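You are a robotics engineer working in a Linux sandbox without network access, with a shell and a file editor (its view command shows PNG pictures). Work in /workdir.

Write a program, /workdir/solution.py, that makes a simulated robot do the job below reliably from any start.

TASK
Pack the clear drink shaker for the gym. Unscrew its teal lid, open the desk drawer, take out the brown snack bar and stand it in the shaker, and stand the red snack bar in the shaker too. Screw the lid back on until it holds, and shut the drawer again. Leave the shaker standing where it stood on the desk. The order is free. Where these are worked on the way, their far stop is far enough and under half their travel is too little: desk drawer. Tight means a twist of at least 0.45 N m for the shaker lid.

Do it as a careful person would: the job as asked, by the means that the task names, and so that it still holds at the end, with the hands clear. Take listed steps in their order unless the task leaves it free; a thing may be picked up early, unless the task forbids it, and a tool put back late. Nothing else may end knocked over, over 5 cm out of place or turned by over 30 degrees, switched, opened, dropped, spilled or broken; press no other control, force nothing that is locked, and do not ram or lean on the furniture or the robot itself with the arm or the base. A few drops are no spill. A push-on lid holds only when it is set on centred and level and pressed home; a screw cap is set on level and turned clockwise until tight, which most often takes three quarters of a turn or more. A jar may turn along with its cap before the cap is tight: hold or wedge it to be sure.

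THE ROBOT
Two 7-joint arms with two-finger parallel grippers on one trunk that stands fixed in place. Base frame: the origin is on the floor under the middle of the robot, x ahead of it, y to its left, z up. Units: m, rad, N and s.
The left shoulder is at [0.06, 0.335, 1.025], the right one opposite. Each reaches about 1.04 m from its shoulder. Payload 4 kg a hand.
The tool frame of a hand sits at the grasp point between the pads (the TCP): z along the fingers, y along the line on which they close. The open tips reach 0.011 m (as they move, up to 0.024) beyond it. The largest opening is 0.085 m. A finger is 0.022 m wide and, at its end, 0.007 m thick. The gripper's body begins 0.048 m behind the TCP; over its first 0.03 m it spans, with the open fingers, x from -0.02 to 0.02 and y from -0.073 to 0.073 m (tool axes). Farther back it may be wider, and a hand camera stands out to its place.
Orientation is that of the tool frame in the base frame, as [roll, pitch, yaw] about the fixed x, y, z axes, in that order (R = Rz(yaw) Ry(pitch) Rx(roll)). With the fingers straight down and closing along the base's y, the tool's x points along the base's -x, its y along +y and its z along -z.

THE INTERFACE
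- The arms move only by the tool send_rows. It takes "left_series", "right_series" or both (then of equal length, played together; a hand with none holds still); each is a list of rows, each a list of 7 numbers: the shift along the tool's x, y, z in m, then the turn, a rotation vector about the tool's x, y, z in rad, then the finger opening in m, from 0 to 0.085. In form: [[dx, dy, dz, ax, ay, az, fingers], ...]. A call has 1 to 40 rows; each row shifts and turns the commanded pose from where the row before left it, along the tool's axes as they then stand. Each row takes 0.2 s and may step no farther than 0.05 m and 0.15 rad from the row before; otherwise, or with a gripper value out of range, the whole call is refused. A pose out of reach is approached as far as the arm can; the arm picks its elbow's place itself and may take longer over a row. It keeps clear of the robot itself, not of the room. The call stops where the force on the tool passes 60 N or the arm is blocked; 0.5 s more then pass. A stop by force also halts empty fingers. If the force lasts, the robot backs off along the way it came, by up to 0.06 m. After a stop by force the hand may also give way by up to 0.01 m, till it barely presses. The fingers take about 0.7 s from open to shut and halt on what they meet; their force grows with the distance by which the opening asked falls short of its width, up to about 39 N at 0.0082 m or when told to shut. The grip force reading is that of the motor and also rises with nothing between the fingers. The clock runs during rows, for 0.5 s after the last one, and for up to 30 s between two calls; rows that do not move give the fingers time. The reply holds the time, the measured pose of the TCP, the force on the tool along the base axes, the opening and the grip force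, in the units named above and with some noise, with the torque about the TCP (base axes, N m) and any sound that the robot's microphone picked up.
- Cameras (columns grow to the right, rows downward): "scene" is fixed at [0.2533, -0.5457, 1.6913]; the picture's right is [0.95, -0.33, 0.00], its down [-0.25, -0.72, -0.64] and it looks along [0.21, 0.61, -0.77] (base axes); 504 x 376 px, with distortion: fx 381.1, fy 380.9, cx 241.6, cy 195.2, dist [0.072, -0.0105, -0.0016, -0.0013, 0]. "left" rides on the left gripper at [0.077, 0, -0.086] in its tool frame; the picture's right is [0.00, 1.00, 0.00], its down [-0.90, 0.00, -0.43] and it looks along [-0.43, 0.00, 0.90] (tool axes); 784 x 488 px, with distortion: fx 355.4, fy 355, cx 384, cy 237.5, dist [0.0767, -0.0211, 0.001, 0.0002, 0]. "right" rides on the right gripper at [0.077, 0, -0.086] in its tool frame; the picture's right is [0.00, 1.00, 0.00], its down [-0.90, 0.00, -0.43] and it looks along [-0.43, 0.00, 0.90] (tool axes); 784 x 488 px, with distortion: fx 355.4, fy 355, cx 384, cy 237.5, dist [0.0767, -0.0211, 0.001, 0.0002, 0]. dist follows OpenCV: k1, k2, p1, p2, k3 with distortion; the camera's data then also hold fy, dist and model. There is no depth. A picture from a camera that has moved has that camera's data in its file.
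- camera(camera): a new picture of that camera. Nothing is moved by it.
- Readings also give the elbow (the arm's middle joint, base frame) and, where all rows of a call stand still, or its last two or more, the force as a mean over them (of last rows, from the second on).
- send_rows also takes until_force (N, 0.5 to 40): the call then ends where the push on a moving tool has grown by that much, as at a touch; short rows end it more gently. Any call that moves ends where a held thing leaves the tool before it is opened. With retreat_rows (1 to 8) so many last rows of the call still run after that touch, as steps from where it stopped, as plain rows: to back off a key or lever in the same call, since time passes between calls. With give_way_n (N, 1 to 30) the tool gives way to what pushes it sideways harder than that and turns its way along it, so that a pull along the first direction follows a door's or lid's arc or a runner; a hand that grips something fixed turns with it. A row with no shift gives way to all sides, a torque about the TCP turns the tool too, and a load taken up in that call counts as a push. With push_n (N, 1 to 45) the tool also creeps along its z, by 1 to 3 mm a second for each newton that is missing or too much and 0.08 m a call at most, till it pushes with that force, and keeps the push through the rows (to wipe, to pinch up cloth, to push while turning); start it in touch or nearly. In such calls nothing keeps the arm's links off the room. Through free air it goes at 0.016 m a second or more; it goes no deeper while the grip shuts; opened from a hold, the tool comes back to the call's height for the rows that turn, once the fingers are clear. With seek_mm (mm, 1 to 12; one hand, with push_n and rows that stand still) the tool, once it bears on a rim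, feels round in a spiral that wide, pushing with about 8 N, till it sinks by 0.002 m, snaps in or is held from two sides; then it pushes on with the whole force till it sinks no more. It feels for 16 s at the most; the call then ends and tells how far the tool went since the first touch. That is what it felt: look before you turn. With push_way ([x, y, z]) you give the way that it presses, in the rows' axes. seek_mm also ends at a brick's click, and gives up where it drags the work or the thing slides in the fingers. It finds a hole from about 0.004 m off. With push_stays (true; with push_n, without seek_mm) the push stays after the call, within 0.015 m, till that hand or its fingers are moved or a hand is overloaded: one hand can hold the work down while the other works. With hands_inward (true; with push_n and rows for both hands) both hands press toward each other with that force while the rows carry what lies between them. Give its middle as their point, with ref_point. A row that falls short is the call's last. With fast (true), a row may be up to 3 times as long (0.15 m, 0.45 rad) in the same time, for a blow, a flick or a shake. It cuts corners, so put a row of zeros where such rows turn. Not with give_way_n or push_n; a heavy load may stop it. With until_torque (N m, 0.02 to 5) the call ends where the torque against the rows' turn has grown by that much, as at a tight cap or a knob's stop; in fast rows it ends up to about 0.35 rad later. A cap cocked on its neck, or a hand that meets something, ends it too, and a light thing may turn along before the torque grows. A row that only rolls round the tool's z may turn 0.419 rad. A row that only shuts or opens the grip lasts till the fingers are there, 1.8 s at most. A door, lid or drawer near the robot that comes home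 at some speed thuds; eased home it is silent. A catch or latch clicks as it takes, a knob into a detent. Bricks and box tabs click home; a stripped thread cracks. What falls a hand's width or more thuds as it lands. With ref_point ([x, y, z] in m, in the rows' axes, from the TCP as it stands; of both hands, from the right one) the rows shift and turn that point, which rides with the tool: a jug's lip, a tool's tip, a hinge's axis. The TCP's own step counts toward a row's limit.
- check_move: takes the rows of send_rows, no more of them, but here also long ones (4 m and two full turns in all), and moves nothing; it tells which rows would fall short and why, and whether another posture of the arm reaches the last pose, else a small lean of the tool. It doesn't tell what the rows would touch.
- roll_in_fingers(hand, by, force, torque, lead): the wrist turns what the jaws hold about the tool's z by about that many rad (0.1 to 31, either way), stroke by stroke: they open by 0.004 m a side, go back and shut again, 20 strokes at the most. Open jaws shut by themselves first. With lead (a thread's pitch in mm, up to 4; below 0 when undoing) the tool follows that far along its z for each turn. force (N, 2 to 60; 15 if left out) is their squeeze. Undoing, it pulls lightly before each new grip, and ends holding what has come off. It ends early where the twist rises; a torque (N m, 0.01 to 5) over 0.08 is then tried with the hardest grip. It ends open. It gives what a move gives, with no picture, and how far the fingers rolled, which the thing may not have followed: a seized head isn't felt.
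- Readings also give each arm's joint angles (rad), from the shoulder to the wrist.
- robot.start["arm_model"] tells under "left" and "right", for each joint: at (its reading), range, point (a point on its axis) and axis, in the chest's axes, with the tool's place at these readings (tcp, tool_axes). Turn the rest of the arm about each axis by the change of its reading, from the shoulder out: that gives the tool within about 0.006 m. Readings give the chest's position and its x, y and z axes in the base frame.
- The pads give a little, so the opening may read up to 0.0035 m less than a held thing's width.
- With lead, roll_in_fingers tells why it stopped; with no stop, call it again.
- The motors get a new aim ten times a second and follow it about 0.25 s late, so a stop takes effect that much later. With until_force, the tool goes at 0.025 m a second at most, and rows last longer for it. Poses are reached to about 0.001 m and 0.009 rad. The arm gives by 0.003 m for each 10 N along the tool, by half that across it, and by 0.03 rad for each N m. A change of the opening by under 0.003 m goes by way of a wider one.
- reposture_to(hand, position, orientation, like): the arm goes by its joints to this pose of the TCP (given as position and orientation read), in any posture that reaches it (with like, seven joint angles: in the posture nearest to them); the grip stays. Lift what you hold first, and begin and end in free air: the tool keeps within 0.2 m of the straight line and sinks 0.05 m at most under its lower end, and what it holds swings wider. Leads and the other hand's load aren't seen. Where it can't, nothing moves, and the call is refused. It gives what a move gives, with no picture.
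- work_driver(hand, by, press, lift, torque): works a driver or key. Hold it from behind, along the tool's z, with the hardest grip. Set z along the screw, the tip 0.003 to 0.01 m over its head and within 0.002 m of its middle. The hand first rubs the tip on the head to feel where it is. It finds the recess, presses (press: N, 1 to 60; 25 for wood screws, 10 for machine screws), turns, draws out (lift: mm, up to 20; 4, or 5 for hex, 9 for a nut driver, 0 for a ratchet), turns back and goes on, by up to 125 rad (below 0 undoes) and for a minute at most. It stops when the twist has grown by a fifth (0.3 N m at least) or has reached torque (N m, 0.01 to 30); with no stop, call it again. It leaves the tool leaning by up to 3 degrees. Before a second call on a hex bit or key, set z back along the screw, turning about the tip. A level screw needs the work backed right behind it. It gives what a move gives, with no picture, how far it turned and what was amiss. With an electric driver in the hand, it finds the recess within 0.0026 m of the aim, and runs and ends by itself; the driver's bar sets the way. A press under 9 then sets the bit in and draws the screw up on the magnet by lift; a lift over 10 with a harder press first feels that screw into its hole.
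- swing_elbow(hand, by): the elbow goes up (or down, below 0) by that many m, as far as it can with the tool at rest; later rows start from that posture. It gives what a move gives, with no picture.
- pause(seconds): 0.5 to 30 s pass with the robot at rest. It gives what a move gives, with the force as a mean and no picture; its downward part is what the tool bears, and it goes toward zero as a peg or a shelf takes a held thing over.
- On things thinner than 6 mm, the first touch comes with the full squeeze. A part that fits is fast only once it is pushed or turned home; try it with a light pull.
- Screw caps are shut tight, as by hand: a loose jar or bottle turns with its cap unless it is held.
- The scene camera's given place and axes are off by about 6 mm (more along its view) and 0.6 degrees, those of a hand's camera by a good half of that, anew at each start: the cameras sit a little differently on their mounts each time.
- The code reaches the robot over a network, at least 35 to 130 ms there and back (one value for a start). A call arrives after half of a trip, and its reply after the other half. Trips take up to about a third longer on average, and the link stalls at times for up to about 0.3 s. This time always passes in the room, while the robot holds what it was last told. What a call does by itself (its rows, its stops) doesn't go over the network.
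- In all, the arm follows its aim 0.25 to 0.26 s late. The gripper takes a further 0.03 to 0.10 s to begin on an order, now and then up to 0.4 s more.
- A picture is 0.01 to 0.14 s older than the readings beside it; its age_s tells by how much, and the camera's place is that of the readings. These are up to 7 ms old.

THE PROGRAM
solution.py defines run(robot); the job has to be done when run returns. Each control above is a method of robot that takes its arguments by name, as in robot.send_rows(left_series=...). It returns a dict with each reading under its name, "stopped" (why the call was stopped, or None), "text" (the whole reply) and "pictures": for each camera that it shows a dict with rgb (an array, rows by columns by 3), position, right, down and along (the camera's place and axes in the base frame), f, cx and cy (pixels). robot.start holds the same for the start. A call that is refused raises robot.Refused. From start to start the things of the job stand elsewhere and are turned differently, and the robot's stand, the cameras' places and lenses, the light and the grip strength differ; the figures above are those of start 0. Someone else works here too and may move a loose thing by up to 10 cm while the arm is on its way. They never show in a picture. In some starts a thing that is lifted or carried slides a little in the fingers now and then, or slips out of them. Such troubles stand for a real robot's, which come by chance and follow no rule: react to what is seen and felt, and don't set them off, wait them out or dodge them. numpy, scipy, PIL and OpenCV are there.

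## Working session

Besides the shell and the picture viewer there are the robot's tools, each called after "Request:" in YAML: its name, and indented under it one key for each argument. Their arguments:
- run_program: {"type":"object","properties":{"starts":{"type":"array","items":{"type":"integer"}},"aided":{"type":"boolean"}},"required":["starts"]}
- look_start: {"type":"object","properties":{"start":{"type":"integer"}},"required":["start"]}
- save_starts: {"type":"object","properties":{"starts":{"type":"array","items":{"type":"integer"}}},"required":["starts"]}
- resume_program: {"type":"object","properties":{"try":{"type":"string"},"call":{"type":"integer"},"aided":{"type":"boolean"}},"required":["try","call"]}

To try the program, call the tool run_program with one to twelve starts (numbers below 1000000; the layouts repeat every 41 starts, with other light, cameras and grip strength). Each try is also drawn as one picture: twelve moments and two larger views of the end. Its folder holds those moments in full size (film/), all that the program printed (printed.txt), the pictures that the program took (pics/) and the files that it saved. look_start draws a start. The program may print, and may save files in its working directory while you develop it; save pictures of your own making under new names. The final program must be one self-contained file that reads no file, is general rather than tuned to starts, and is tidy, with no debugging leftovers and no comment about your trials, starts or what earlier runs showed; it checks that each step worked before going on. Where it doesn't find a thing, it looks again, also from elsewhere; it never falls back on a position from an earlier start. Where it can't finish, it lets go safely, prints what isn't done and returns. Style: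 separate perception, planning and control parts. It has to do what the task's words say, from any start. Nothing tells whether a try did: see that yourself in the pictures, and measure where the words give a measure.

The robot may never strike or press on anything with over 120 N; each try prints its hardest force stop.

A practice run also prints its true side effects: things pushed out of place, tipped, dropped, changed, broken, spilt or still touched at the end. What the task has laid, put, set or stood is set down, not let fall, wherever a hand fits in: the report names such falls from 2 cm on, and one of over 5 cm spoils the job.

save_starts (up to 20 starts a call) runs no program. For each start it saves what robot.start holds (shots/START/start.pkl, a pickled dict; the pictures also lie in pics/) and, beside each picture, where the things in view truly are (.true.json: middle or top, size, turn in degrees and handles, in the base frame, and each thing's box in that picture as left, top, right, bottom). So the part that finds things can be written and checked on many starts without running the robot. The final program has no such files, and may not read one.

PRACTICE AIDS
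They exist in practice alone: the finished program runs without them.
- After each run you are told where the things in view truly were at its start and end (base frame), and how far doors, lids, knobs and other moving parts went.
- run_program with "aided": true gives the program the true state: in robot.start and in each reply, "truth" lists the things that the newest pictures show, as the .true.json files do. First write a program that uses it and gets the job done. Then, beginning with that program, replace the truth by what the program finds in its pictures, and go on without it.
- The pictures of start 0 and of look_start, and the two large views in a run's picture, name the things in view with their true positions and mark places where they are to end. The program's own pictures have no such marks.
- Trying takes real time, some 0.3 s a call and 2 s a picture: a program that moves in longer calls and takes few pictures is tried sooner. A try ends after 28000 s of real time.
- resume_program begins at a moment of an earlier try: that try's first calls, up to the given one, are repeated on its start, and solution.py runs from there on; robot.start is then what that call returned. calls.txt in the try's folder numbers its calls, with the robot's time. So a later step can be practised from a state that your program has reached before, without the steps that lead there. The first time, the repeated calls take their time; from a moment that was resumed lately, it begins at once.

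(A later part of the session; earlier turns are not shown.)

```bash
cd /workdir && cat src/e_job.py
```

```text
# ================================================================ the job

BARS = ("red bar", "brown bar")
HANDLE_RANGE = 0.13
STROKE = 2.6
TIGHT = 0.70
TIP = deg(58)


def best_route(arms, routes, prices, opening=None, ignore=(), margin=0.004):
    """The arm, the route's number and the first posture of the cheapest route that can be followed, or None."""
    options = []
    for arm in arms:
        extra = arm.extra() if opening is None else finger_balls(opening)
        cost, first, _ = arm.planner.rank(routes, prices, arm.joints, extra, arm.other.balls(), ignore, margin)
        options.append((cost.min(), arm, int(cost.argmin()), first[cost.argmin()]))
    cost, *choice = min(options, key=lambda option: option[0])
    return choice if np.isfinite(cost) else None


def lifted(grip):
    """The poses by which a hand lifts the shaker off the desk, drawing it back a little to spare its reach."""
    return shifted(grip, 0.015 * UP), shifted(backed(grip, 0.025), 0.04 * UP)


def best_meeting(holder, costs, postures, routes, prices, extra):
    """Of the holder's postures the best one at which the other arm can follow one of the routes that belong to it.

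    Gives the posture's number, that route and the other arm's first posture.
    """
    worker = holder.other
    usable = np.flatnonzero(np.isfinite(costs))
    usable = usable[np.argsort(costs[usable])][:40]
    if len(usable):
        routes = np.array([routes(k) for k in usable])
        alone = worker.planner.rank(routes.reshape(-1, *routes.shape[2:]), np.tile(prices, len(usable)),
                                    worker.joints, extra)[0]
        total = costs[usable] + alone.reshape(len(usable), -1).min(1)
        for k in np.argsort(total)[:np.isfinite(total).sum()]:
            other = holder.balls(postures[usable[k]], bare=True)
            cost, first, _ = worker.planner.rank(routes[k], prices, worker.joints, extra, other, margin=0.0)
            if np.isfinite(cost.min()):
                return usable[k], routes[k, cost.argmin()], first[cost.argmin()]
    raise Trouble("the hands find no place to meet")


class Job:
    """The steps of the job, and what is known of the things between them."""

    def __init__(self, robot):
        self.room, readings = Room(), dict(robot.start)
        self.arms = [Arm(robot, hand, readings, self.room) for hand in HANDS]
        self.arms[0].other, self.arms[1].other = self.arms[::-1]
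        for arm in self.arms:
            arm.eye.calibrate(robot.start["pictures"][arm.hand], arm.tool)
        self.shaker = None
        self.home = None
        self.taken = None
        self.tipper = None
        self.capped = True
        self.lid = None
        self.lid_fell = False
        self.bars = {}
        self.packed = []

    # ---------------------------------------------------------------- looking

    @staticmethod
    def view(arm):
        """What an arm's camera sees past the robot and its load."""
        view = arm.view()
        view.hide_balls(np.vstack([arm.other.balls(), placed(arm.tool, arm.load)]))
        return view

    def scene_view(self):
        view = View(self.arms[0].picture("scene"))
        view.hide_balls(np.vstack([arm.balls() for arm in self.arms]))
        return view

    def overview(self):
        self.park(*self.arms)
        free = [arm for arm in self.arms if arm.thing is None]
        for arm in free:
            arm.spread()
        return [self.view(arm) for arm in free]

    def view_from(self, target, slopes, distances):
        """A view of a point from the free hand that gets there best, or None."""
        free = [arm for arm in self.arms if arm.thing is None]
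        turns = deg([0, 20, -20, 45, -45])
        routes = viewpoints(target, heading(self.room.desk[:3, 0]) + turns, deg(slopes), distances)
        prices = np.repeat(np.abs(turns), len(routes) // len(turns))
        choice = free and best_route(free, routes, prices, WIDE, margin=0.03)
        if not choice:
            return None
        arm, _, posture = choice
        self.park(arm.other)
        arm.travel(posture)
        arm.spread()
        return self.view(arm)

    def desk_views(self, near=None):
        """Lists of views of the desk's top, each taken when asked for: from afar first, then from nearer."""
        yield self.overview()
        spots = list(carry(self.room.desk, [(0.02, side, DESK_TOP) for side in (-0.05, 0.22, -0.32)]))
        for spot in spots if near is None else [near[:3, 3], *spots]:
            view = self.view_from(spot, (45, 60), (0.36, 0.46))
            yield [view] if view else []
        self.park(*self.arms)
        yield [self.scene_view()]

    def drawer_views(self):
        """Lists of views into the drawer, each taken when asked for: from above, and under the desk's edge."""
        for side, (depth, slopes) in itertools.product((-0.13, 0.13), ((-0.26, (55, 65)), (-0.15, (28, 34)))):
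            view = self.view_from(carry(self.room.desk, [depth, side, DRAWER_FLOOR]), slopes, (0.33, 0.4))
            yield [view] if view else []

    def search_desk(self, name, find, near=None):
        for views in filter(None, self.desk_views(near)):
            found = find(views)
            if found is not None:
                return found
        raise Trouble(f"the {name} is not to be seen")

    def note_shaker(self, frame):
        self.shaker, self.room.things["shaker"] = frame, placed(frame, shaker_balls())

    def note_lid(self, frame):
        self.lid, self.room.things["lid"] = frame, placed(frame, lid_balls())

    def note_bar(self, name, frame, views=()):
        self.bars[name], self.room.things[name] = frame, placed(frame, bar_balls())
        if views and frame[2, 3] < DRAWER_RIM:
            self.room.clutter = find_clutter(views, self.room, frame)

    def locate_shaker(self):
        self.note_shaker(self.search_desk(
            "shaker", lambda views: find_shaker(views, self.room.desk, self.capped, self.shaker), self.shaker))
        self.room.surveyed = True

    def locate_lid(self):
        """Look for the lid on the desk; where it is not there, see whether it sits on the shaker."""
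        def find(views):
            for view in views:
                view.hide_balls(self.room.things["shaker"] * [1, 1, 1, 1.3])
            return find_lid(views, self.room.desk)

        try:
            self.note_lid(self.search_desk("lid", find, self.lid))
        except Trouble:
            self.lid = None
            self.room.things.pop("lid", None)
            self.capped = find_shaker(self.overview(), self.room.desk, True, self.shaker) is not None
            raise

    def locate_bar(self, name):
        """Look for a bar where it is expected and then elsewhere; far from there a doubtful sight counts last."""
        last = self.bars.get(name)
        in_drawer = name == "brown bar" if last is None else last[2, 3] < DRAWER_RIM
        places = [(self.desk_views(None if in_drawer else last), DESK_TOP, None if in_drawer else last)]
        if self.room.pulled > 0.1:
            places.insert(0 if in_drawer else 1, (self.drawer_views(), DRAWER_FLOOR, None))
        seen = []
        for sights, surface, near in places:
            seen.append(([], surface))
            for views in sights:
                seen[-1][0].extend(views)
                found = None if near is None else find_bar(views, self.room, name, surface, near, lenient=True)
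                found = find_bar(views, self.room, name, surface) if found is None else found
                if found is not None:
                    return self.note_bar(name, found, views)
        for views, surface in seen:
            found = find_bar(views, self.room, name, surface, lenient=True)
            if found is not None:
                return self.note_bar(name, found, views)
        raise Trouble(f"the {name} is not to be seen")

    def note_fall(self, thing, frame):
        """Expect a thing that has left a hand right below where it was."""
        in_drawer = carry(inverse(self.room.desk), frame[:3, 3])[0] < DESK_EDGE
        if thing == "shaker":
            self.note_shaker(pose([*frame[:2, 3], DESK_TOP]))
        elif thing == "lid":
            self.note_lid(pose([*frame[:2, 3], DESK_TOP]))
            self.capped, self.lid_fell = False, True
        else:
            self.note_bar(thing, pose([*frame[:2, 3], (DRAWER_FLOOR if in_drawer else DESK_TOP) + BAR_THICK / 2]))

    def survey(self):
        """Find the desk and the things that stand on it."""
        views = self.overview()
        self.room.desk = find_desk(views)
        for azimuth in deg([0, 70]):
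            if self.room.desk is None:
                self.park(*self.arms, azimuth=azimuth)
                views += [self.scene_view(), *map(self.view, self.arms)]
                self.room.desk = find_desk(views)
        if self.room.desk is None:
            raise Trouble("the desk is not to be seen")
        self.locate_shaker()
        self.locate_bar("red bar")

    @staticmethod
    def watch_shaker(holder):
        """See how the shaker now sits in the hand that holds it; tells whether it was seen, and whether capped."""
        seen, capped = shaker_in_fingers(holder.view(), holder.tool @ holder.held, held=True)
        if seen is not None:
            pads = carry(inverse(seen), holder.tool[:3, 3])[2] * UP
            offset = carry(inverse(holder.tool), carry(seen, pads))
            holder.hold("shaker", shifted(seen, -offset[1] * holder.tool[:3, 1]), shaker_balls())
        return seen is not None, capped

    def close_in(self, arm, thing, route, find, ignore=()):
        """Follow a route to its last pose but one, shifting it with the thing till two looks in a row agree.

        Gives the thing's frame and the shift; the shift is None where the thing calls for a new plan.
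        """
        shift, seen = np.eye(4), thing
        for look in range(len(route) + 3):
            stop = route[min(look, len(route) - 2)]
            arm.glide(shift @ stop)
            before, seen = seen, find([self.view(arm)], seen)
            if seen is None:
                return None, None
            shift = seen @ inverse(thing)
            length, swing = gap(thing, seen)
            if length > 0.03 or swing > 0.25 or not arm.can_follow(
                    shift @ stop, shift @ route[-1], ignore=ignore, margin=-0.002):
                return seen, None
            length, swing = gap(before, seen)
            if look >= max(1, len(route) - 2) and length < 0.005 and swing < 0.06:
                break
        arm.glide(shift @ route[-2])
        return seen, shift

    # ---------------------------------------------------------------- arms

    @staticmethod
    def park(*arms, azimuth=deg(35)):
        """Bring arms out of each other's way, to where their cameras overlook the desk; a bar is held flat."""
        for arm in arms:
            if arm.thing in BARS:
                poses = [pose([0.55, 0.48 * arm.side, 1.15], aim(-arm.side * deg(15), tilt, roll))
                         for tilt, roll in itertools.product(deg([80, 55, 20]), deg([90, -90]))]
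            else:
                poses = [pose([0.42, 0.48 * arm.side, 1.18], aim(-arm.side * azimuth, tilt, np.pi))
                         for tilt in deg([32, 38])]
            if not any(np.less(gap(arm.tool, place), (0.02, 0.05)).all() for place in poses):
                choice = best_route([arm], np.array(poses)[:, None], 0.1 * np.arange(len(poses)))
                if choice is None:
                    raise Trouble(f"the {arm.hand} arm cannot be parked")
                arm.travel(choice[2])

    @staticmethod
    def withdraw(arm, *legs):
        """Leave by the first of some shifts that is clear."""
        for shift in legs:
            if arm.can_follow(shifted(arm.command, shift)):
                return arm.glide(shifted(arm.command, shift))

    # ---------------------------------------------------------------- drawer

    def slide_drawer(self, goal, by_handle, to_stop=False):
        """One haul of the drawer; to_stop goes on gently till it meets its stop, and eases off the robot's plate."""
        desk, inward = self.room.desk, self.room.desk[:3, 0]
        routes, prices = (handle_routes if by_handle else panel_routes)(desk, self.room.pulled, goal)
        opening = 0.034 if by_handle else 0.066
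        self.park(*self.arms)
        pulled, self.room.pulled = self.room.pulled, 0.0
        choice = best_route(self.arms, routes, prices, opening, margin=-0.006)
        self.room.pulled = pulled
        if choice is None:
            raise Trouble("no hand reaches the drawer")
        arm, number, posture = choice
        before, grip = routes[number][:2]
        arm.fingers(opening)
        arm.travel(posture)
        arm.glide(before)
        if by_handle and arm.feel(shifted(grip, 0.035 * inward), until_force=5):
            self.note_drawer_front(arm)
            arm.glide(shifted(arm.tool, -0.006 * inward))
        elif not by_handle:
            arm.feel(grip, until_force=8)
        low, high = (0.008, 0.018) if by_handle else (0.02, 0.032)
        if not low < arm.fingers(0) < high:
            arm.fingers(opening)
            arm.glide(before)
            raise Trouble("the fingers missed the drawer")
        if not by_handle:
            self.room.pulled = DRAWER_FRONT + DRAWER_WALL / 2 - carry(inverse(desk), carry(arm.tool, [0, 0, 0.012]))[0]
        start, way, length = arm.tool, np.sign(pulled - goal) * inward, abs(self.room.pulled - goal)
        arm.feel(shifted(arm.command, max(0.0, length - 0.03 * to_stop) * way), step=0.012)
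        stopped = to_stop and arm.feel(shifted(arm.command, 0.055 * way), step=0.003, until_force=12)
        self.room.pulled -= (arm.tool[:3, 3] - start[:3, 3]) @ inward
        kept, arm.command = arm.width > low, arm.tool
        if stopped and 0 < goal < DRAWER_TRAVEL:
            arm.glide(shifted(arm.command, 0.003 * inward))
            self.room.pulled -= 0.003
        elif stopped and abs(self.room.pulled - goal) < 0.012:
            self.room.pulled = goal
        arm.fingers(opening)
        if by_handle:
            arm.glide(backed(arm.command, 0.025))
            self.withdraw(arm, -0.03 * arm.command[:3, 2])
        else:
            arm.glide(shifted(arm.command, 0.06 * UP))
        if not kept or abs(self.room.pulled - goal) > 0.03:
            raise Trouble("the drawer did not follow the hand")

    def note_drawer_front(self, arm):
        """The fingertips touch the drawer's front: this tells where the desk is, or how far out the drawer."""
        tips = [(x, y * (arm.width / 2 + 0.007), tip_reach(arm.width)) for x in (-0.011, 0.011) for y in (-1, 1)]
        front = carry(inverse(self.room.desk) @ arm.tool, tips)[:, 0].max()
        error = front - (DRAWER_FRONT - self.room.pulled)
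        if self.room.pulled == 0 and abs(error) < 0.025:
            self.room.desk = self.room.desk @ pose([error, 0, 0])
        elif abs(error) < 0.03:
< truncated lines 319-603 >
...k = shifted(shaker, miss + (LID_TOP - LID_HEIGHT) * axis)
            seated = neck @ spin(z=heading(lid[:3, 0])) @ inverse(arm.held)
            arm.glide(shifted(seated, 0.028 * axis))
            free = arm.wrench()
            arm.feel(shifted(seated, -0.008 * axis), step=0.002, until_force=3)
            if height() > 0.009:
                way = (arm.tool[:3, :3].T @ -axis).tolist()
                force, torque = arm.wrench(push_n=3, push_way=way) - free
                contact = np.cross(axis, torque + np.cross(arm.tool[:3, 3] - carry(shaker, SHAKER_RIM * UP), force))
                arm.wrench(push_n=5, seek_mm=5, push_way=way)
                miss = 0.5 * miss + 0.003 * unit(contact + 1e-9)
            if all(self.watch_shaker(holder)) and height() < 0.009:
                return
            arm.glide(shifted(arm.command, 0.02 * axis), step=0.008)
        raise Trouble("the lid does not find the neck")

    def screw_tight(self, arm, route):
        """Turn the lid clockwise, stroke by stroke, till the twist says it is tight."""
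        def twist():
            return -arm.read("wrist_torque") @ arm.tool[:3, 2]

        _, start, middle, end = route
        for _ in range(6):
            self.grip_lid(arm, start)
            stopped = arm.feel(middle, end @ spin(z=-0.3), step=0.02, angle=0.14, push_n=5, until_torque=0.35)
            for _ in range(14 if stopped else 0):
                if twist() > TIGHT:
                    break
                arm.feel(arm.command @ spin(z=0.03), angle=0.015)
            tight = twist() > TIGHT
            arm.fingers(WIDE)
            if tight:
                arm.glide(backed(arm.command, 0.06))
                return
            arm.glide(middle, start, angle=0.14)
        arm.glide(backed(arm.command, 0.06))
        raise Trouble("the lid does not get tight")

    def put_lid_on(self):
        """Seat the lid on the neck; gives the arm that then holds the shaker."""
        worker = self.take_lid()
        self.park(worker)
        holder = self.take_shaker([worker.other])

        def routes(shaker):
            grips = [shaker @ pose([0, 0, LID_TOP - LID_HEIGHT + 0.003]) @ spin(z=angle) @ inverse(worker.held)
                     for angle in deg(np.arange(0, 360, 45))]
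            return [[shifted(grip, 0.04 * shaker[:3, 2]), grip, backed(grip, 0.06)] for grip in grips]

        self.present(holder, (0.0,), routes, np.zeros(8), finger_balls(WIDE))
        self.seat_lid(worker)
        worker.release()
        self.capped = True
        worker.glide(backed(worker.command, 0.06))
        self.park(worker)
        return holder

    def cap(self):
        holder = self.take_shaker(self.arms) if self.capped else self.put_lid_on()
        worker = holder.other
        worker.spread()
        route, sits = self.present(holder, (0.0,), self.twisting_routes, np.zeros(6), finger_balls(WIDE))
        if not sits:
            self.capped, self.lid_fell = False, True
            self.lift_lid(worker, holder.tool @ holder.held @ pose([0, 0, LID_TOP - LID_HEIGHT + 0.007]))
            raise Trouble("the lid sat askew on the neck")
        worker.glide(route[0])
        self.screw_tight(worker, route)
        self.park(worker)
        self.return_shaker(holder)

    # ---------------------------------------------------------------- bars

    def take_bar(self, name):
        """Lift a bar by a grip across its width."""
        self.locate_bar(name)
        for _ in range(7):
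            bar = self.bars[name]
            in_drawer = bar[2, 3] < DRAWER_RIM
            surface = DRAWER_FLOOR if in_drawer else DESK_TOP
            self.park(*self.arms)
            for skews, opening in (((0,), 0.058), ((18, -18, 34, -34), 0.08)):
                grips = bar_grips(self.room, bar, surface, skews, opening)
                routes = [[backed(grip, 0.13 if in_drawer else 0.08), backed(grip, 0.06), grip] for _, grip, _ in grips]
                choice = best_route(self.arms, routes, [price for *_, price in grips], opening, (name,), 0.003)
                if choice:
                    break
            else:
                self.drag_bar(name)
                self.locate_bar(name)
                continue
            arm, number, posture = choice
            arm.fingers(opening)
            arm.travel(posture)
            seen, shift = self.close_in(arm, grips[number][0], routes[number][1:], ignore=(name,),
                                        find=lambda views, near: find_bar(views, self.room, name, surface, near, True))
            if shift is not None:
                self.note_bar(name, seen)
                blocked = arm.feel(shift @ routes[number][-1], until_force=6)
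                if not blocked and BAR_THICK - 0.004 < arm.fingers(0) < BAR_WIDTH + 0.003:
                    self.lift_bar(arm, name, seen, in_drawer)
                    return arm
                if arm.width < 0.001:
                    self.room.decoys.append(seen)
                arm.fingers(opening)
                seen = None
            arm.glide(backed(arm.command, 0.06))
            if seen is None:
                self.locate_bar(name)
            else:
                self.note_bar(name, seen)
        raise Trouble(f"the {name} could not be gripped")

    def lift_bar(self, arm, name, bar, in_drawer):
        """Note how the closing fingers have centred and turned the bar, and lift it clear."""
        across = arm.tool[:3, 1] * np.sign(arm.tool[:3, 1] @ bar[:3, 1])
        pads = carry(arm.tool, [0, 0, 0.014])
        along = np.cross(across, UP)
        middle = pads + ((bar[:3, 3] - pads) @ bar[:3, 0]) * along
        frame = pose([*middle[:2], bar[2, 3]], np.column_stack([along, across, np.cross(along, across)]))
        if arm.width < (BAR_THICK + BAR_WIDTH) / 2:
            frame = shifted(frame @ spin(x=np.pi / 2), (BAR_WIDTH - BAR_THICK) / 2 * UP)
        arm.hold(name, frame, bar_balls())
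        arm.glide(shifted(backed(arm.command, 0.02), 0.006 * UP), step=0.008)
        outward, back = -self.room.desk[:3, 0], -arm.command[:3, 2]
        for _ in range(8):
            if placed(arm.tool, arm.load)[:, 2].min() > DESK_TOP + 0.05:
                break
            self.withdraw(arm, 0.04 * UP, 0.04 * back, 0.03 * outward, 0.02 * UP + 0.02 * outward, 0.015 * UP)

    def drag_bar(self, name):
        """Draw a bar that no grip reaches to a better place, under the shut fingertips."""
        shifts = drag_shifts(self.room, name, self.bars[name])[:8]
        for margin, shift in itertools.product((-0.001, -0.008), shifts):
            routes, prices = drag_routes(self.room.desk, self.bars[name], shift)
            choice = best_route(self.arms, routes, prices, 0.0, (name,), margin)
            if choice:
                break
        else:
            raise Trouble(f"no hand reaches the {name}")
        arm, number, posture = choice
        before, above, end, after, _ = routes[number]
        arm.fingers(0)
        arm.travel(posture)
        arm.glide(before)
        if not arm.feel(above, until_force=4):
            arm.feel(shifted(above, -0.012 * UP), step=0.003, until_force=3)
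            arm.feel(shifted(end, (arm.command[2, 3] - above[2, 3] + 0.004) * UP), step=0.004, push_n=4,
                     push_way=(end[:3, :3].T @ -UP).tolist())
            arm.feel(after, until_force=6)
        arm.glide(backed(arm.command, 0.05))
        self.withdraw(arm, -0.05 * arm.command[:3, 2])

    def meet(self, giver, held, grips, opening):
        """Bring the other hand's open fingers round what a hand holds, to one of some grips in that thing's frame."""
        taker = giver.other
        ways = itertools.product((0.6, 0.76), deg([20, 45, 70, 95]), deg([45, 70, 90]), deg(np.arange(0, 360, 45)))
        takes = [pose([x, 0, 0.95], aim(-taker.side * azimuth, tilt, roll)) for x, azimuth, tilt, roll in ways]
        things = [pose(take[:3, 3], take[:3, :3] @ grips[0][:3, :3].T) for take in takes]
        prices = [3 * over_desk(self.room.desk, take[:3, 3]) + abs(take[2, 0]) for take in takes]
        costs, postures, _ = giver.planner.rank([[give, backed(give, 0.06)] for give in things @ inverse(held)],
                                                prices, giver.joints, giver.extra(), taker.balls())
        number, route, posture = best_meeting(
            giver, costs, postures, lambda k: [[backed(grip, 0.075), grip] for grip in things[k] @ grips],
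            np.zeros(len(grips)), finger_balls(opening))
        giver.travel(postures[number])
        taker.spread(opening)
        taker.travel(posture)
        before, grip = giver.tool @ held @ inverse(things[number]) @ route
        taker.glide(before)
        taker.feel(grip, until_force=6)

    def hand_over(self, giver):
        """The other hand takes the bar end-on by the thin fin at its free end."""
        taker, name = giver.other, giver.thing
        held = giver.held if giver.width > 0.012 else giver.held @ spin(z=np.pi)
        self.meet(giver, held, [fin_grip(0.032) @ spin(z=flip) for flip in (0, np.pi)], 0.08)
        thick = False
        for _ in range(9):
            width = taker.fingers(0)
            if thick and 0.0015 < width < 0.006:
                break
            thick = thick or width >= 0.006
            taker.fingers(0.035 if width > 0.0015 else 0.08)
            taker.feel(backed(taker.command, 0.005 if width >= 0.006 else -0.008), until_force=6)
        else:
            taker.glide(backed(taker.command, 0.075))
            raise Trouble(f"the {taker.hand} hand did not get hold of the {name}")
        taker.hold(name, taker.tool @ inverse(fin_grip(BAR_FIN)), bar_balls())
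        giver.release(0.06)
        giver.glide(backed(giver.command, 0.06), step=0.01)
        return taker

    def pack(self, name):
        """Stand a bar in the shaker."""
        if name in self.packed:
            return
        self.uncap()
        worker = self.hand_over(self.take_bar(name))
        if worker is self.tipper or not self.shaker_plan([worker.other]):
            self.park(worker.other)
            worker = self.hand_over(worker)
        self.park(worker.other, worker)
        holder = self.take_shaker([worker.other])
        height = 0.011 if self.packed else -0.006
        route, _ = self.present(holder, (TIP,), lambda shaker: [slide_in(shaker, height, flip) for flip in (1, -1)],
                                np.zeros(2), finger_balls(0))
        worker.glide(route[0])
        seen = bar_in_fingers(worker.view(), worker.tool, worker.tool @ worker.held)
        if seen is not None:
            route = route @ worker.held @ inverse(seen) @ worker.tool
            worker.hold(name, seen, bar_balls())
            worker.glide(route[0])
        if not worker.feel(route[1], until_force=6):
            worker.feel(route[2], until_force=12)
        if np.linalg.norm(worker.tool[:3, 3] - route[-1][:3, 3]) > 0.02:
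            worker.glide(route[0], step=0.01)
            raise Trouble(f"the {name} does not go into the shaker")
        worker.release(0.011)
        worker.glide(backed(worker.command, 0.08), step=0.008)
        if worker.fingers(0) > 0.0015:
            worker.hold(name, worker.tool @ inverse(fin_grip(BAR_FIN)), bar_balls())
            raise Trouble(f"the {name} has stayed in the fingers")
        self.packed.append(name)
        self.tipper = holder
        self.park(worker)
        self.return_shaker(holder)

    # ---------------------------------------------------------------- the whole

    def put_down(self, arm):
        """Lay the lid or a bar on a free place of the desk."""
        name = arm.thing
        leans = [(0.0, 0.0)] if name == "lid" else itertools.product((0.0, 0.45, -0.45), (0.0, np.pi))
        frames, prices = [], []
        spots = zip(*self.free_spots((-0.098, -0.02) if name == "lid" else (-0.05, 0.0)))
        for (spot, price), (pitch, flip), slant in itertools.product(spots, leans, deg([0, 40, -40])):
            height = 0.0 if name == "lid" else max(BAR_THICK, BAR_LENGTH * abs(np.sin(pitch))) / 2
            lying = spin(y=pitch) @ spin(x=flip)
            yaw = heading(spot - arm.chain.shoulder) - heading((lying @ inverse(arm.held))[:3, 2]) + slant
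            frames.append(pose(spot + height * UP) @ spin(z=yaw) @ lying)
            prices.append(price + 4 * abs(pitch))
        routes = [[shifted(down, 0.05 * UP), down, backed(down, 0.05)] for down in np.array(frames) @ inverse(arm.held)]
        choice = best_route([arm], routes, prices, arm.width, margin=0.002)
        if choice is None:
            raise Trouble(f"there is no place to lay the {name}")
        _, number, posture = choice
        arm.travel(posture)
        arm.feel(shifted(routes[number][1], -0.01 * UP), step=0.004, until_force=3)
        place = (arm.tool @ arm.held)[:2, 3]
        arm.release(min(WIDE, arm.width + 0.02))
        if name == "lid":
            self.note_lid(pose([*place, DESK_TOP]))
        else:
            self.note_bar(name, frames[number])
        arm.glide(backed(arm.command, 0.05), step=0.01)

    def let_go(self):
        """Put down whatever is held, and park the arms."""
        for arm in self.arms:
            if arm.thing is None and arm.opening == 0:
                empty = arm.width < 0.0015
                arm.fingers(min(WIDE, arm.width + 0.02))
                if not empty:
                    self.withdraw(arm, -0.05 * arm.command[:3, 2])
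        for arm in self.arms:
            if arm.thing == "shaker":
                self.park(arm.other)
                self.return_shaker(arm)
        for arm in self.arms:
            if arm.thing is not None:
                self.park(arm.other)
                self.put_down(arm)
        self.park(*self.arms)

    def succeeds(self, step, *arguments):
        try:
            step(*arguments)
        except Trouble as trouble:
            print(f"Trouble: {trouble}.")
            if isinstance(trouble, Slipped):
                self.note_fall(trouble.thing, trouble.frame)
            return False
        return True

    def attempt(self, step, *arguments):
        for _ in range(5):
            if self.succeeds(step, *arguments):
                return True
            if not self.succeeds(self.let_go):
                self.succeeds(self.let_go)
        return False

    def run(self):
        steps = [("open the drawer", self.open_drawer), ("unscrew the lid", self.uncap),
                 ("pack the red bar", self.pack, "red bar"), ("pack the brown bar", self.pack, "brown bar"),
                 ("screw the lid on", self.cap), ("shut the drawer", self.shut_drawer),
                 ("leave the shaker in its place", self.check_shaker), ("clear the hands", self.let_go)]
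        self.attempt(self.survey)
        undone = [words for words, *step in steps if self.shaker is None or not self.attempt(*step)]
        print("Not done: " + ", ".join(undone) + "." if undone else "All done.")


def run(robot):
    Job(robot).run()
```

```bash
cd /workdir && sed -n 315,606p src/e_job.py
```

```text
        error = front - (DRAWER_FRONT - self.room.pulled)
        if self.room.pulled == 0 and abs(error) < 0.025:
            self.room.desk = self.room.desk @ pose([error, 0, 0])
        elif abs(error) < 0.03:
            self.room.pulled -= error

    def open_drawer(self):
        if self.room.pulled < HANDLE_RANGE - 0.025:
            self.slide_drawer(HANDLE_RANGE, by_handle=True)
        self.slide_drawer(drawer_reach(self.room.desk), by_handle=False, to_stop=True)

    def shut_drawer(self):
        if self.room.pulled > HANDLE_RANGE + 0.025:
            self.slide_drawer(HANDLE_RANGE, by_handle=False)
        if self.room.pulled > 0.004:
            self.slide_drawer(0.0, by_handle=True, to_stop=True)
        if self.room.pulled > 0.008:
            raise Trouble("the drawer stands ajar")

    # ---------------------------------------------------------------- shaker

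    def shaker_plan(self, arms):
        """The arm, the route and its first posture for a grip on the shaker from which it can be tipped, or None."""
        options = []
        for arm in arms:
            line = self.shaker[:3, 3] - arm.chain.shoulder
            routes, prices = [], []
            for slant, azimuth in itertools.product(deg(np.arange(-60, 61, 12)), deg([15, 60])):
                grip = shaker_grip(self.shaker, heading(line) + slant)
                work = pose([0.62, 0.05, 0.9], aim(-arm.side * azimuth, deg(87)))
                routes.append([shifted(backed(grip, 0.16), 0.06 * UP), shifted(backed(grip, 0.075), 0.012 * UP), grip,
                               *lifted(grip), work, work @ spin(z=arm.side * TIP)])
                prices.append(0.3 * abs(slant) + 15 * max(0.0, np.linalg.norm(line) - 0.92))
            cost, first, _ = arm.planner.rank(routes, prices, arm.joints, finger_balls(WIDE), ignore=("shaker",))
            options.append((cost.min(), arm, routes[cost.argmin()][:3], first[cost.argmin()]))
        cost, *choice = min(options, key=lambda option: option[0])
        return choice if np.isfinite(cost) else None

    def take_shaker(self, arms):
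        """Grip the shaker from the side with one of the arms and lift it."""
        for _ in range(5):
            plan = self.shaker_plan(arms)
            if plan is None:
                raise Trouble("no hand reaches the shaker")
            arm, route, posture = plan
            self.park(arm.other)
            arm.spread()
            arm.travel(posture)
            seen, shift = self.close_in(arm, self.shaker, route, ignore=("shaker",),
                                        find=lambda views, near: find_shaker(views, self.room.desk, self.capped, near))
            if seen is not None:
                self.note_shaker(seen)
            if shift is not None and self.grip_shaker(arm, shift @ route[-1]):
                return arm
            self.withdraw(arm, 0.02 * UP - 0.05 * arm.command[:3, 2])
            if seen is None:
                self.locate_shaker()
        raise Trouble("the shaker could not be gripped")

    def grip_shaker(self, arm, grip):
        """Slide the fingers round the shaker, close them and lift; where that fails, back out."""
        start = arm.command
        arm.feel(grip, step=0.005, until_force=4)
        seen, _ = shaker_in_fingers(arm.view(), self.shaker, held=False)
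        if seen is not None:
            self.note_shaker(pose([*seen[:2, 3], DESK_TOP]))
        offset = carry(inverse(arm.tool), carry(self.shaker, SHAKER_WAIST * UP))
        if seen is not None and 0.003 < abs(offset[2]) < 0.02:
            arm.feel(backed(arm.command, -offset[2]), step=0.005, until_force=4)
            offset = carry(inverse(arm.tool), carry(self.shaker, SHAKER_WAIST * UP))
        if abs(offset[2]) > 0.007 or not 0.074 < arm.fingers(0) < 0.083:
            arm.fingers(WIDE)
            arm.glide(start, step=0.008)
            return False
        self.shaker, self.taken = shifted(self.shaker, -offset[1] * arm.tool[:3, 1]), heading(arm.tool[:3, 2])
        self.home = self.shaker if self.home is None else self.home
        arm.hold("shaker", self.shaker, shaker_balls())
        arm.glide(*lifted(arm.command), step=0.008)
        return True

    def present(self, holder, tips, routes, prices, extra):
        """Carry the shaker to where the other hand can work on it, and bring that hand there.

        Gives that hand's route, and whether the lid is seen on the neck. A shaker that has slid far is gripped anew.
        """
        poses = work_poses(holder.side, tips)
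        for _ in range(3):
            legs = np.array([[holder.tool, work @ spin(z=-holder.side * tip), work]
                             for work, tip in zip(poses, itertools.cycle(tips))])
            costs, ends = holder.planner.follow(legs, np.tile(holder.joints, (len(legs), 1)), holder.extra(),
                                                holder.other.balls())
            costs += [3 * over_desk(self.room.desk, work[:3, 3]) for work in poses]
            shakers = np.array(poses) @ holder.held
            number, route, posture = best_meeting(holder, costs, ends, lambda k: routes(shakers[k]), prices, extra)
            holder.glide(*legs[number, 1:], angle=0.07)
            holder.other.travel(posture)
            seen, capped = self.watch_shaker(holder)
            shaker = holder.tool @ holder.held
            if seen and np.less(gap(shaker, shakers[number]), (0.022, 0.13)).all():
                return shaker @ inverse(shakers[number]) @ route, capped
            self.park(holder.other)
            self.return_shaker(holder)
            self.take_shaker([holder])
        raise Trouble("the shaker keeps shifting in the fingers")

    def return_shaker(self, arm):
        """Set the shaker down where it stood; where the arm cannot get there, where it was last taken from."""
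        upright = pose(arm.command[:3, 3], aim(heading(arm.command[:3, 2]), deg(87)))
        arm.glide(upright, angle=0.07)
        spare = 0.0 if self.watch_shaker(arm)[0] else 0.05
        ahead = heading(inverse(arm.held)[:3, 2])
        downs = [place @ spin(z=self.taken + slant - ahead) @ inverse(arm.held)
                 for place in (self.home, self.shaker) for slant in deg([0, 12, -12, 24, -24])]
        down = next((down for down in downs if arm.can_follow(*lifted(down)[::-1], margin=0.0)), downs[5])
        low, high = (shifted(place, spare * UP) for place in lifted(down))
        arm.glide(high, angle=0.07)
        arm.feel(low, until_force=5)
        for _ in range(3):
            touched = arm.feel(shifted(down, -0.025 * UP), step=0.004, until_force=4)
            frame = arm.tool @ arm.held
            if touched and frame[2, 3] < DESK_TOP + 0.004:
                break
            self.watch_shaker(arm)
        if not touched:
            raise Trouble("the shaker found no ground")
        arm.release()
        self.note_shaker(pose([*frame[:2, 3], DESK_TOP]))
        arm.glide(backed(arm.command, 0.06), step=0.008)
        self.withdraw(arm, 0.05 * UP - 0.08 * arm.command[:3, 2], 0.05 * UP)

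    def check_shaker(self):
        """See that the shaker stands where it stood, and set it there anew where it seems not to."""
        self.locate_shaker()
        if self.home is not None and gap(self.shaker, self.home)[0] > 0.03:
            self.return_shaker(self.take_shaker(self.arms))
            if gap(self.shaker, self.home)[0] > 0.03:
                raise Trouble("the shaker stands off its place")

    # ---------------------------------------------------------------- lid

    @staticmethod
    def twisting_routes(shaker):
        """Ways to come down on the lid and turn it a stroke clockwise."""
        lid = shaker @ pose([0, 0, LID_TOP - LID_HEIGHT])
        grips = [lid_grip(lid, azimuth) for azimuth in deg(np.arange(0, 360, 60))]
        return [[backed(grip, 0.06), grip, grip @ spin(z=STROKE / 2), grip @ spin(z=STROKE)] for grip in grips]

    def grip_lid(self, arm, grip):
        arm.feel(grip, until_force=6)
        if not 0.071 < arm.fingers(0) < 0.08:
            arm.fingers(WIDE)
            arm.glide(backed(arm.command, 0.05))
            raise Trouble("the fingers missed the lid")

    def unscrew(self, arm, route):
        """Turn the lid anticlockwise, stroke by stroke, till it lifts; it is left on the neck, the hand open."""
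        above, end, middle, start = route
        arm.glide(above, backed(middle, 0.06), backed(start, 0.06), angle=0.14)
        for stroke in range(5):
            self.grip_lid(arm, start)
            rise = 0.0016 * (stroke + 1) if stroke < 2 else 0.003
            arm.glide(backed(middle, rise - 0.0008), backed(end, rise), angle=0.14)
            free = stroke > 0 and not arm.feel(backed(arm.command, 0.012), step=0.003, until_force=6)
            if free:
                arm.feel(backed(arm.command, -0.016), step=0.003, until_force=3)
            arm.fingers(WIDE)
            if free:
                return
            start = backed(route[3], rise)
            arm.glide(backed(middle, rise), start, angle=0.14)
        raise Trouble("the lid does not come off")

    def free_spots(self, depths=(-0.098, -0.02)):
        """Free places on the desk, and their prices."""
        spots = carry(self.room.desk, [(x, y, DESK_TOP) for x in depths for y in np.arange(-0.42, 0.34, 0.06)])
        crowd = [self.shaker[:3, 3]] + [balls[:, :3].mean(0) for balls in self.room.things.values()
                                        if balls[0, 2] > DESK_TOP]
        lanes = np.array([point + share * unit((arm.chain.shoulder - point) * [1, 1, 0])
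                          for point in crowd for arm in self.arms for share in (0.06, 0.12, 0.18)])
        near, lane = (np.linalg.norm((spots[:, None] - points)[..., :2], axis=2).min(1) for points in (crowd, lanes))
        prices = 12 * np.clip(0.22 - near, 0, None) + 12 * np.clip(0.14 - lane, 0, None)
        return spots[near > 0.125], prices[near > 0.125]

    def lift_lid(self, arm, lid):
        """Lift the loose lid off the neck, with the fingers as slanted as the reach to the desk will need."""
        spots, prices = self.free_spots()
        outward = heading(carry(inverse(lid), arm.chain.shoulder)) + np.pi
        options = []
        for tilt, roll in itertools.product(deg([0, 30, 48, 62]), (0, np.pi)):
            downs = [lid_grip(pose(spot), heading(spot - arm.chain.shoulder), tilt, roll) for spot in spots]
            laying = arm.planner.rank([[shifted(down, 0.05 * UP), down] for down in downs], prices, arm.joints,
                                      finger_balls(WIDE), margin=0.002)[0].min()
            grips = [lid_grip(lid, outward + slant, tilt, roll) for slant in deg([0, 35, -35, 70, -70])]
            routes = [[backed(grip, 0.06), grip, shifted(grip, 0.04 * lid[:3, 2])] for grip in grips]
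            cost, first, _ = arm.planner.rank(routes, np.zeros(len(routes)), arm.joints, finger_balls(WIDE),
                                              arm.other.balls(bare=True), margin=0.002)
            options.append((laying + cost.min() + 0.5 * tilt, routes[cost.argmin()], first[cost.argmin()]))
        cost, (before, grip, raised), posture = min(options, key=lambda option: option[0])
        if not np.isfinite(cost):
            raise Trouble("there is no place for the lid")
        arm.travel(posture)
        arm.glide(before)
        self.grip_lid(arm, grip)
        arm.hold("lid", lid, lid_balls())
        if arm.feel(raised, step=0.004, until_force=8):
            arm.release()
            arm.glide(backed(arm.command, 0.06))
            raise Trouble("the lid is still caught on the neck")
        self.capped = self.lid_fell = False

    def uncap(self):
        if self.lid_fell and not self.capped:
            self.locate_lid()
        if not self.capped:
            return
        holder = self.take_shaker(self.arms)
        worker = holder.other
        worker.spread()
        route, _ = self.present(holder, (0.0,), self.twisting_routes, np.zeros(6), finger_balls(WIDE))
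        self.unscrew(worker, route)
        worker.glide(backed(worker.command, 0.06))
        self.lift_lid(worker, holder.tool @ holder.held @ pose([0, 0, LID_TOP - LID_HEIGHT + 0.003]))
        self.let_go()

    def take_lid(self):
        """Lift the lid off the desk with an arm whose partner reaches the shaker."""
        if self.lid is None:
            self.locate_lid()
        for _ in range(5):
            arms = [arm for arm in self.arms if self.shaker_plan([arm.other])]
            ways = list(itertools.product(deg(np.arange(-90, 136, 15)), deg([0, 30, 48, 62]), (0, np.pi)))
            grips = [lid_grip(self.lid, *way) for way in ways]
            routes = [[backed(grip, 0.07), grip, shifted(grip, 0.04 * UP)] for grip in grips]
            choice = arms and best_route(arms, routes, [tilt for _, tilt, _ in ways], WIDE, ("lid",), 0.002)
            if not choice:
                raise Trouble("no hand reaches the lid")
            arm, number, posture = choice
            self.park(arm.other)
            arm.spread()
            arm.travel(posture)
            seen, shift = self.close_in(arm, self.lid, routes[number][:2], ignore=("lid",),
                                        find=lambda views, near: find_lid(views, self.room.desk, near))
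            if seen is None:
                self.locate_lid()
                continue
            self.note_lid(seen)
            if shift is not None:
                upturned = self.lid_fell and self.lid_is_hollow(arm)
                self.grip_lid(arm, shift @ grips[number])
                seen = shifted(seen, -carry(inverse(arm.tool), seen[:3, 3])[1] * arm.tool[:3, 1])
                arm.hold("lid", seen @ pose(LID_HEIGHT * UP) @ spin(x=np.pi) if upturned else seen, lid_balls())
                arm.glide(shifted(arm.command, 0.04 * UP), step=0.008)
                self.lid, self.lid_fell = None, False
                if not upturned:
                    return arm
                self.turn_over(arm, max(deg(30), ways[number][1]))
        raise Trouble("the lid could not be gripped")

    def lid_is_hollow(self, arm):
        """Feel with the shut fingertips whether the lid lies with its open side up."""
        start, over = arm.command, fingertip_at(self.lid[:3, 3] + 0.035 * UP, arm.command[:3, :3])
        arm.fingers(0)
        arm.glide(over)
        touched = arm.feel(shifted(over, -0.025 * UP), step=0.003, until_force=3)
        arm.glide(over, start)
        arm.spread()
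        return not touched

    def turn_over(self, giver, tilt):
        """The other hand takes the upturned lid from its closed side, and lays it down the right way up."""
        taker, across = giver.other, heading(inverse(giver.held)[:3, 1])
        self.meet(giver, giver.held, [lid_grip(pose(), across + half, tilt) for half in (0, np.pi)], WIDE)
        self.grip_lid(taker, taker.command)
        taker.hold("lid", giver.tool @ giver.held, lid_balls())
        giver.release()
        giver.glide(backed(giver.command, 0.06), step=0.01)
        self.let_go()

    def seat_lid(self, arm):
        """Lower the lid on to the neck; where it bears on the rim, feel for the neck, and then look whether it sits."""
        holder, miss = arm.other, np.zeros(3)

        def height():
            return (inverse(holder.tool @ holder.held) @ arm.tool @ arm.held)[2, 3] - (LID_TOP - LID_HEIGHT)

        for _ in range(4):
            shaker = holder.tool @ holder.held
            lid, axis = inverse(shaker) @ arm.command @ arm.held, shaker[:3, 2]
            neck = shifted(shaker, miss + (LID_TOP - LID_HEIGHT) * axis)
            seated = neck @ spin(z=heading(lid[:3, 0])) @ inverse(arm.held)
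            arm.glide(shifted(seated, 0.028 * axis))
            free = arm.wrench()
```

```bash
cd /workdir && cat src/a_head.py src/d_ctrl.py
```

```text
"""Pack two snack bars into a screw-top shaker with a two-armed robot.

Parts: geometry helpers, perception (pictures to places), planning (places to
arm postures and paths), control (paths to robot calls) and the job itself.
"""
import itertools

import cv2
import numpy as np
from scipy.spatial.transform import Rotation

HANDS = ("left", "right")
UP = np.array([0.0, 0.0, 1.0])
deg = np.radians

# The gripper (m).
WIDE = 0.085
CAMERA_PLACE, CAMERA_PITCH = (0.077, 0.0, -0.086), -0.445
PLATE = ((-0.12, -0.462, 0.69), (0.165, 0.462, 0.745))

# The things of the job (m).
SHAKER_RADIUS = 0.041
SHAKER_SHOULDER = 0.131
SHAKER_RIM = 0.168
SHAKER_WAIST = 0.075
LID_RADIUS = 0.0378
LID_HEIGHT = 0.020
LID_TOP = 0.171
RING_RADIUS, RING_THICK, RING_HEIGHT = 0.0375, 0.0016, 0.1472
BAR_LENGTH, BAR_WIDTH, BAR_THICK = 0.125, 0.034, 0.021
BAR_FIN = 0.018

# The desk, in its own frame: origin on the floor under the middle of the shut
# drawer, x into the desk, y to the left (m).
DESK_TOP = 0.780
DESK_EDGE = -0.148
DESK_LIP = (-0.170, 0.730)
HANDLE = np.array([-0.179, -0.244, 0.660])
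DRAWER_TRAVEL = 0.30
DRAWER_FLOOR = 0.646
DRAWER_RIM = 0.726
DRAWER_HALF = 0.30
DRAWER_FRONT = -0.157
DRAWER_BACK = 0.23
DRAWER_WALL = 0.025
LAMP = np.array([0.25, -0.51])
LAPTOP = np.array([(x, y, 0.795) for x, y in ((0.204, 0.013), (0.204, -0.324), (0.42, -0.324), (0.42, 0.013))])
DESK_OUTLINE = np.array([(x, y, DESK_TOP) for x, y in (
    (-0.161, 0.385), (-0.147, -0.464), (-0.113, -0.552), (-0.039, -0.652), (0.05, -0.684), (0.12, -0.688),
    (0.22, -0.676), (0.314, -0.624), (0.38, -0.532), (0.411, -0.399), (0.407, 0.32), (0.359, 0.456), (0.278, 0.56),
    (0.171, 0.603), (0.047, 0.599), (-0.048, 0.55), (-0.12, 0.46))])
FRONT_SLANT = deg(0.9)


class Trouble(Exception):
    """A step could not be done."""


# ================================================================ geometry

def unit(v):
    v = np.asarray(v, float)
    return v / np.linalg.norm(v, axis=-1, keepdims=True)


def turn(vector):
    return Rotation.from_rotvec(vector).as_matrix()


def turn_of(matrix):
    return Rotation.from_matrix(matrix).as_rotvec()


def pose(position=(0, 0, 0), axes=None):
    frame = np.eye(4)
    frame[:3, 3] = position
    if axes is not None:
        frame[:3, :3] = axes
    return frame


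def spin(x=0.0, y=0.0, z=0.0):
    return pose(axes=turn([x, y, z]))


def inverse(frame):
    return np.linalg.inv(frame)


def carry(frame, points):
    """Points given in a frame, in that frame's parent."""
    return np.asarray(points, float) @ frame[:3, :3].T + frame[:3, 3]


def shifted(frame, by):
    """The frame moved along the base axes."""
    return pose(frame[:3, 3] + by, frame[:3, :3])


def backed(frame, distance):
    """A tool pose drawn back along the fingers."""
    return frame @ pose([0, 0, -distance])


def heading(vector):
    return float(np.arctan2(vector[1], vector[0]))


def level(angle):
    return np.array([np.cos(angle), np.sin(angle), 0.0])


def wrap(angle, period=2 * np.pi):
    return (angle + period / 2) % period - period / 2


def aim(azimuth, tilt, roll=0.0):
    """Tool axes with the fingers tilted from straight down toward an azimuth; at roll 0 the camera is on top."""
    z = np.sin(tilt) * level(azimuth) - np.cos(tilt) * UP
    y = level(azimuth - np.pi / 2)
    return np.column_stack([np.cross(y, z), y, z]) @ turn([0, 0, roll])


def gap(a, b):
    """Distance and angle between two frames."""
    return np.linalg.norm(a[:3, 3] - b[:3, 3]), np.linalg.norm(turn_of(a[:3, :3].T @ b[:3, :3]))


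def blend(a, b, share):
    """The frames that lie a share of the way from a to b; also for stacks of frames."""
    swing = turn_of(np.swapaxes(a[..., :3, :3], -1, -2) @ b[..., :3, :3])
    out = a + share * (b - a)
    out[..., :3, :3] = a[..., :3, :3] @ turn(share * swing)
    return out


def ring(radius, z=0.0, count=48):
    angle = np.linspace(0, 2 * np.pi, count, endpoint=False)
    return np.column_stack([radius * np.cos(angle), radius * np.sin(angle), np.full(count, z)])


# ================================================================ control

class Slipped(Trouble):
    """What a hand held has left it."""

    def __init__(self, thing, hand, frame):
        super().__init__(f"the {thing} left the {hand} hand")
        self.thing, self.frame = thing, frame


class Declined(Trouble):
    """The robot has refused a call."""


class Arm:
    """One arm: its readings, what it holds, and the robot calls that move it."""

    def __init__(self, robot, hand, readings, room):
        self.robot, self.hand, self.readings, self.room = robot, hand, readings, room
        self.side = 1 if hand == "left" else -1
        self.chain = Chain(robot.start["arm_model"][hand], np.array(robot.start["chest position"]))
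        self.planner = Planner(self.chain, room)
        self.eye = Eye()
        self.other = None
        self.opening = WIDE
        self.command = self.tool
        self.thing, self.held, self.load, self.least = None, None, np.empty((0, 4)), 0.0

    def read(self, name):
        return np.array(self.readings[f"{self.hand}_{name}"], float)

    @property
    def tool(self):
        return pose(self.read("position"), Rotation.from_euler("xyz", self.read("orientation")).as_matrix())

    @property
    def joints(self):
        return self.read("joint angles")

    @property
    def width(self):
        return float(self.read("width"))

    def extra(self):
        return np.vstack([finger_balls(self.width), self.load])

    def balls(self, posture=None, bare=False):
        """The balls that cover the arm; bare leaves out the fingers and what they hold."""
        q = self.joints if posture is None else posture
        centres, radii = arm_balls(self.chain, q[None], np.empty((0, 4)) if bare else self.extra())
        return np.column_stack([centres[0], radii])

    def hold(self, thing, frame, balls):
        """Note that the fingers hold a thing, which is at this frame."""
        self.thing, self.held = thing, inverse(self.tool) @ frame
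        self.load, self.least = placed(self.held, balls), max(0.5 * self.width, self.width - 0.02)
        self.room.things.pop(thing, None)

    def forget(self):
        self.thing, self.held, self.load, self.least = None, None, np.empty((0, 4)), 0.0

    def call(self, name, **arguments):
        try:
            reply = getattr(self.robot, name)(**arguments)
        except self.robot.Refused as refusal:
            raise Declined(f"{name} was refused: {refusal}") from refusal
        self.readings.update(reply)
        for arm in (self, self.other):
            if arm.width < arm.least:
                slipped, self.command = Slipped(arm.thing, arm.hand, arm.tool @ arm.held), self.tool
                arm.forget()
                raise slipped
        return reply

    def send(self, rows, **options):
        for i in range(0, len(rows), 40):
            reply = self.call("send_rows", **{f"{self.hand}_series": rows[i:i + 40]}, **options)
            if reply["stopped"]:
                break
        return reply

    def rows(self, route, step, angle):
        rows, here = [], self.command
        for goal in route:
            length, swing = gap(here, goal)
            count = max(1, int(np.ceil(max(length / step, swing / angle))))
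            marks = [blend(here, goal, share) for share in np.linspace(0, 1, count + 1)]
            for a, b in zip(marks, marks[1:]):
                move = inverse(a) @ b
                rows.append([float(x) for x in (*move[:3, 3], *turn_of(move[:3, :3]), self.opening)])
            here = goal
        return rows

    def feel(self, *route, step=0.006, angle=0.1, **options):
        """Straight legs through the poses; tells whether something stopped the hand on the way."""
        stopped = bool(self.send(self.rows(route, step, angle), **options)["stopped"])
        length, swing = gap(self.tool, route[-1])
        astray = stopped or "push_n" in options or length > 0.012 or swing > 0.06
        self.command = self.tool if astray else route[-1]
        return stopped

    def glide(self, *route, step=0.02, angle=0.1):
        """Straight legs through the poses, in free air."""
        self.feel(*route, step=step, angle=angle)
        length, swing = gap(self.tool, route[-1])
        if length > 0.015 or swing > 0.08:
            raise Trouble(f"the {self.hand} hand fell short of its goal")

    def wrench(self, **options):
        """Stand still, or press as the options say, and tell the force and the torque on the tool."""
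        self.send([[0.0] * 6 + [self.opening]] * 4, **options)
        if options:
            self.command = self.tool
        return np.array([self.read("force"), self.read("wrist_torque")])

    def fingers(self, opening):
        """Set the opening of the empty hand, and tell the width reached."""
        if self.thing is not None:
            raise Trouble(f"the {self.hand} hand still holds the {self.thing}")
        self.opening = float(opening)
        self.send([[0.0] * 6 + [self.opening]] * 2)
        return self.width

    def spread(self, opening=WIDE):
        if self.opening != opening:
            self.fingers(opening)

    def release(self, opening=WIDE):
        self.forget()
        self.fingers(opening)

    def can_follow(self, *route, ignore=(), margin=0.002):
        cost, _ = self.planner.follow(np.array([[self.tool, *route]]), self.joints[None], self.extra(),
                                      self.other.balls(bare=True), ignore, margin)
        return bool(np.isfinite(cost[0]))

    def travel(self, posture):
        """Go to a posture by joint moves on a clear way."""
        if np.abs(posture - self.joints).max() < 0.03:
            return
        way = self.planner.transit(self.joints, posture, self.extra(), self.other.balls())
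        if way is None:
            raise Trouble(f"no clear way for the {self.hand} arm")
        for goal in way:
            start = self.joints
            count = int(np.ceil(np.abs(goal - start).max() / (0.9 if self.thing is None else 0.6)))
            for share in np.linspace(0, 1, count + 1)[1:]:
                self.reposture(start + share * (goal - start))

    def reposture(self, posture, halvings=3):
        """One joint move; where the robot refuses it, two of half the length."""
        tool = self.chain.frames(posture[None])[0][0]
        try:
            reply = self.call("reposture_to", hand=self.hand, position=tool[:3, 3].tolist(), like=posture.tolist(),
                              orientation=Rotation.from_matrix(tool[:3, :3]).as_euler("xyz").tolist())
        except Declined:
            if not halvings:
                raise
            self.reposture((self.joints + posture) / 2, halvings - 1)
            return self.reposture(posture, halvings - 1)
        astray = reply["stopped"] or gap(self.tool, tool)[0] > 0.02
        self.command = self.tool if astray else tool
        if astray:
            raise Trouble(f"the {self.hand} arm was stopped on its way")

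    def picture(self, camera=None):
        return self.call("camera", camera=camera or self.hand)["pictures"][camera or self.hand]

    def view(self):
        return self.eye.view(self.picture(), self.tool, self.width)
```

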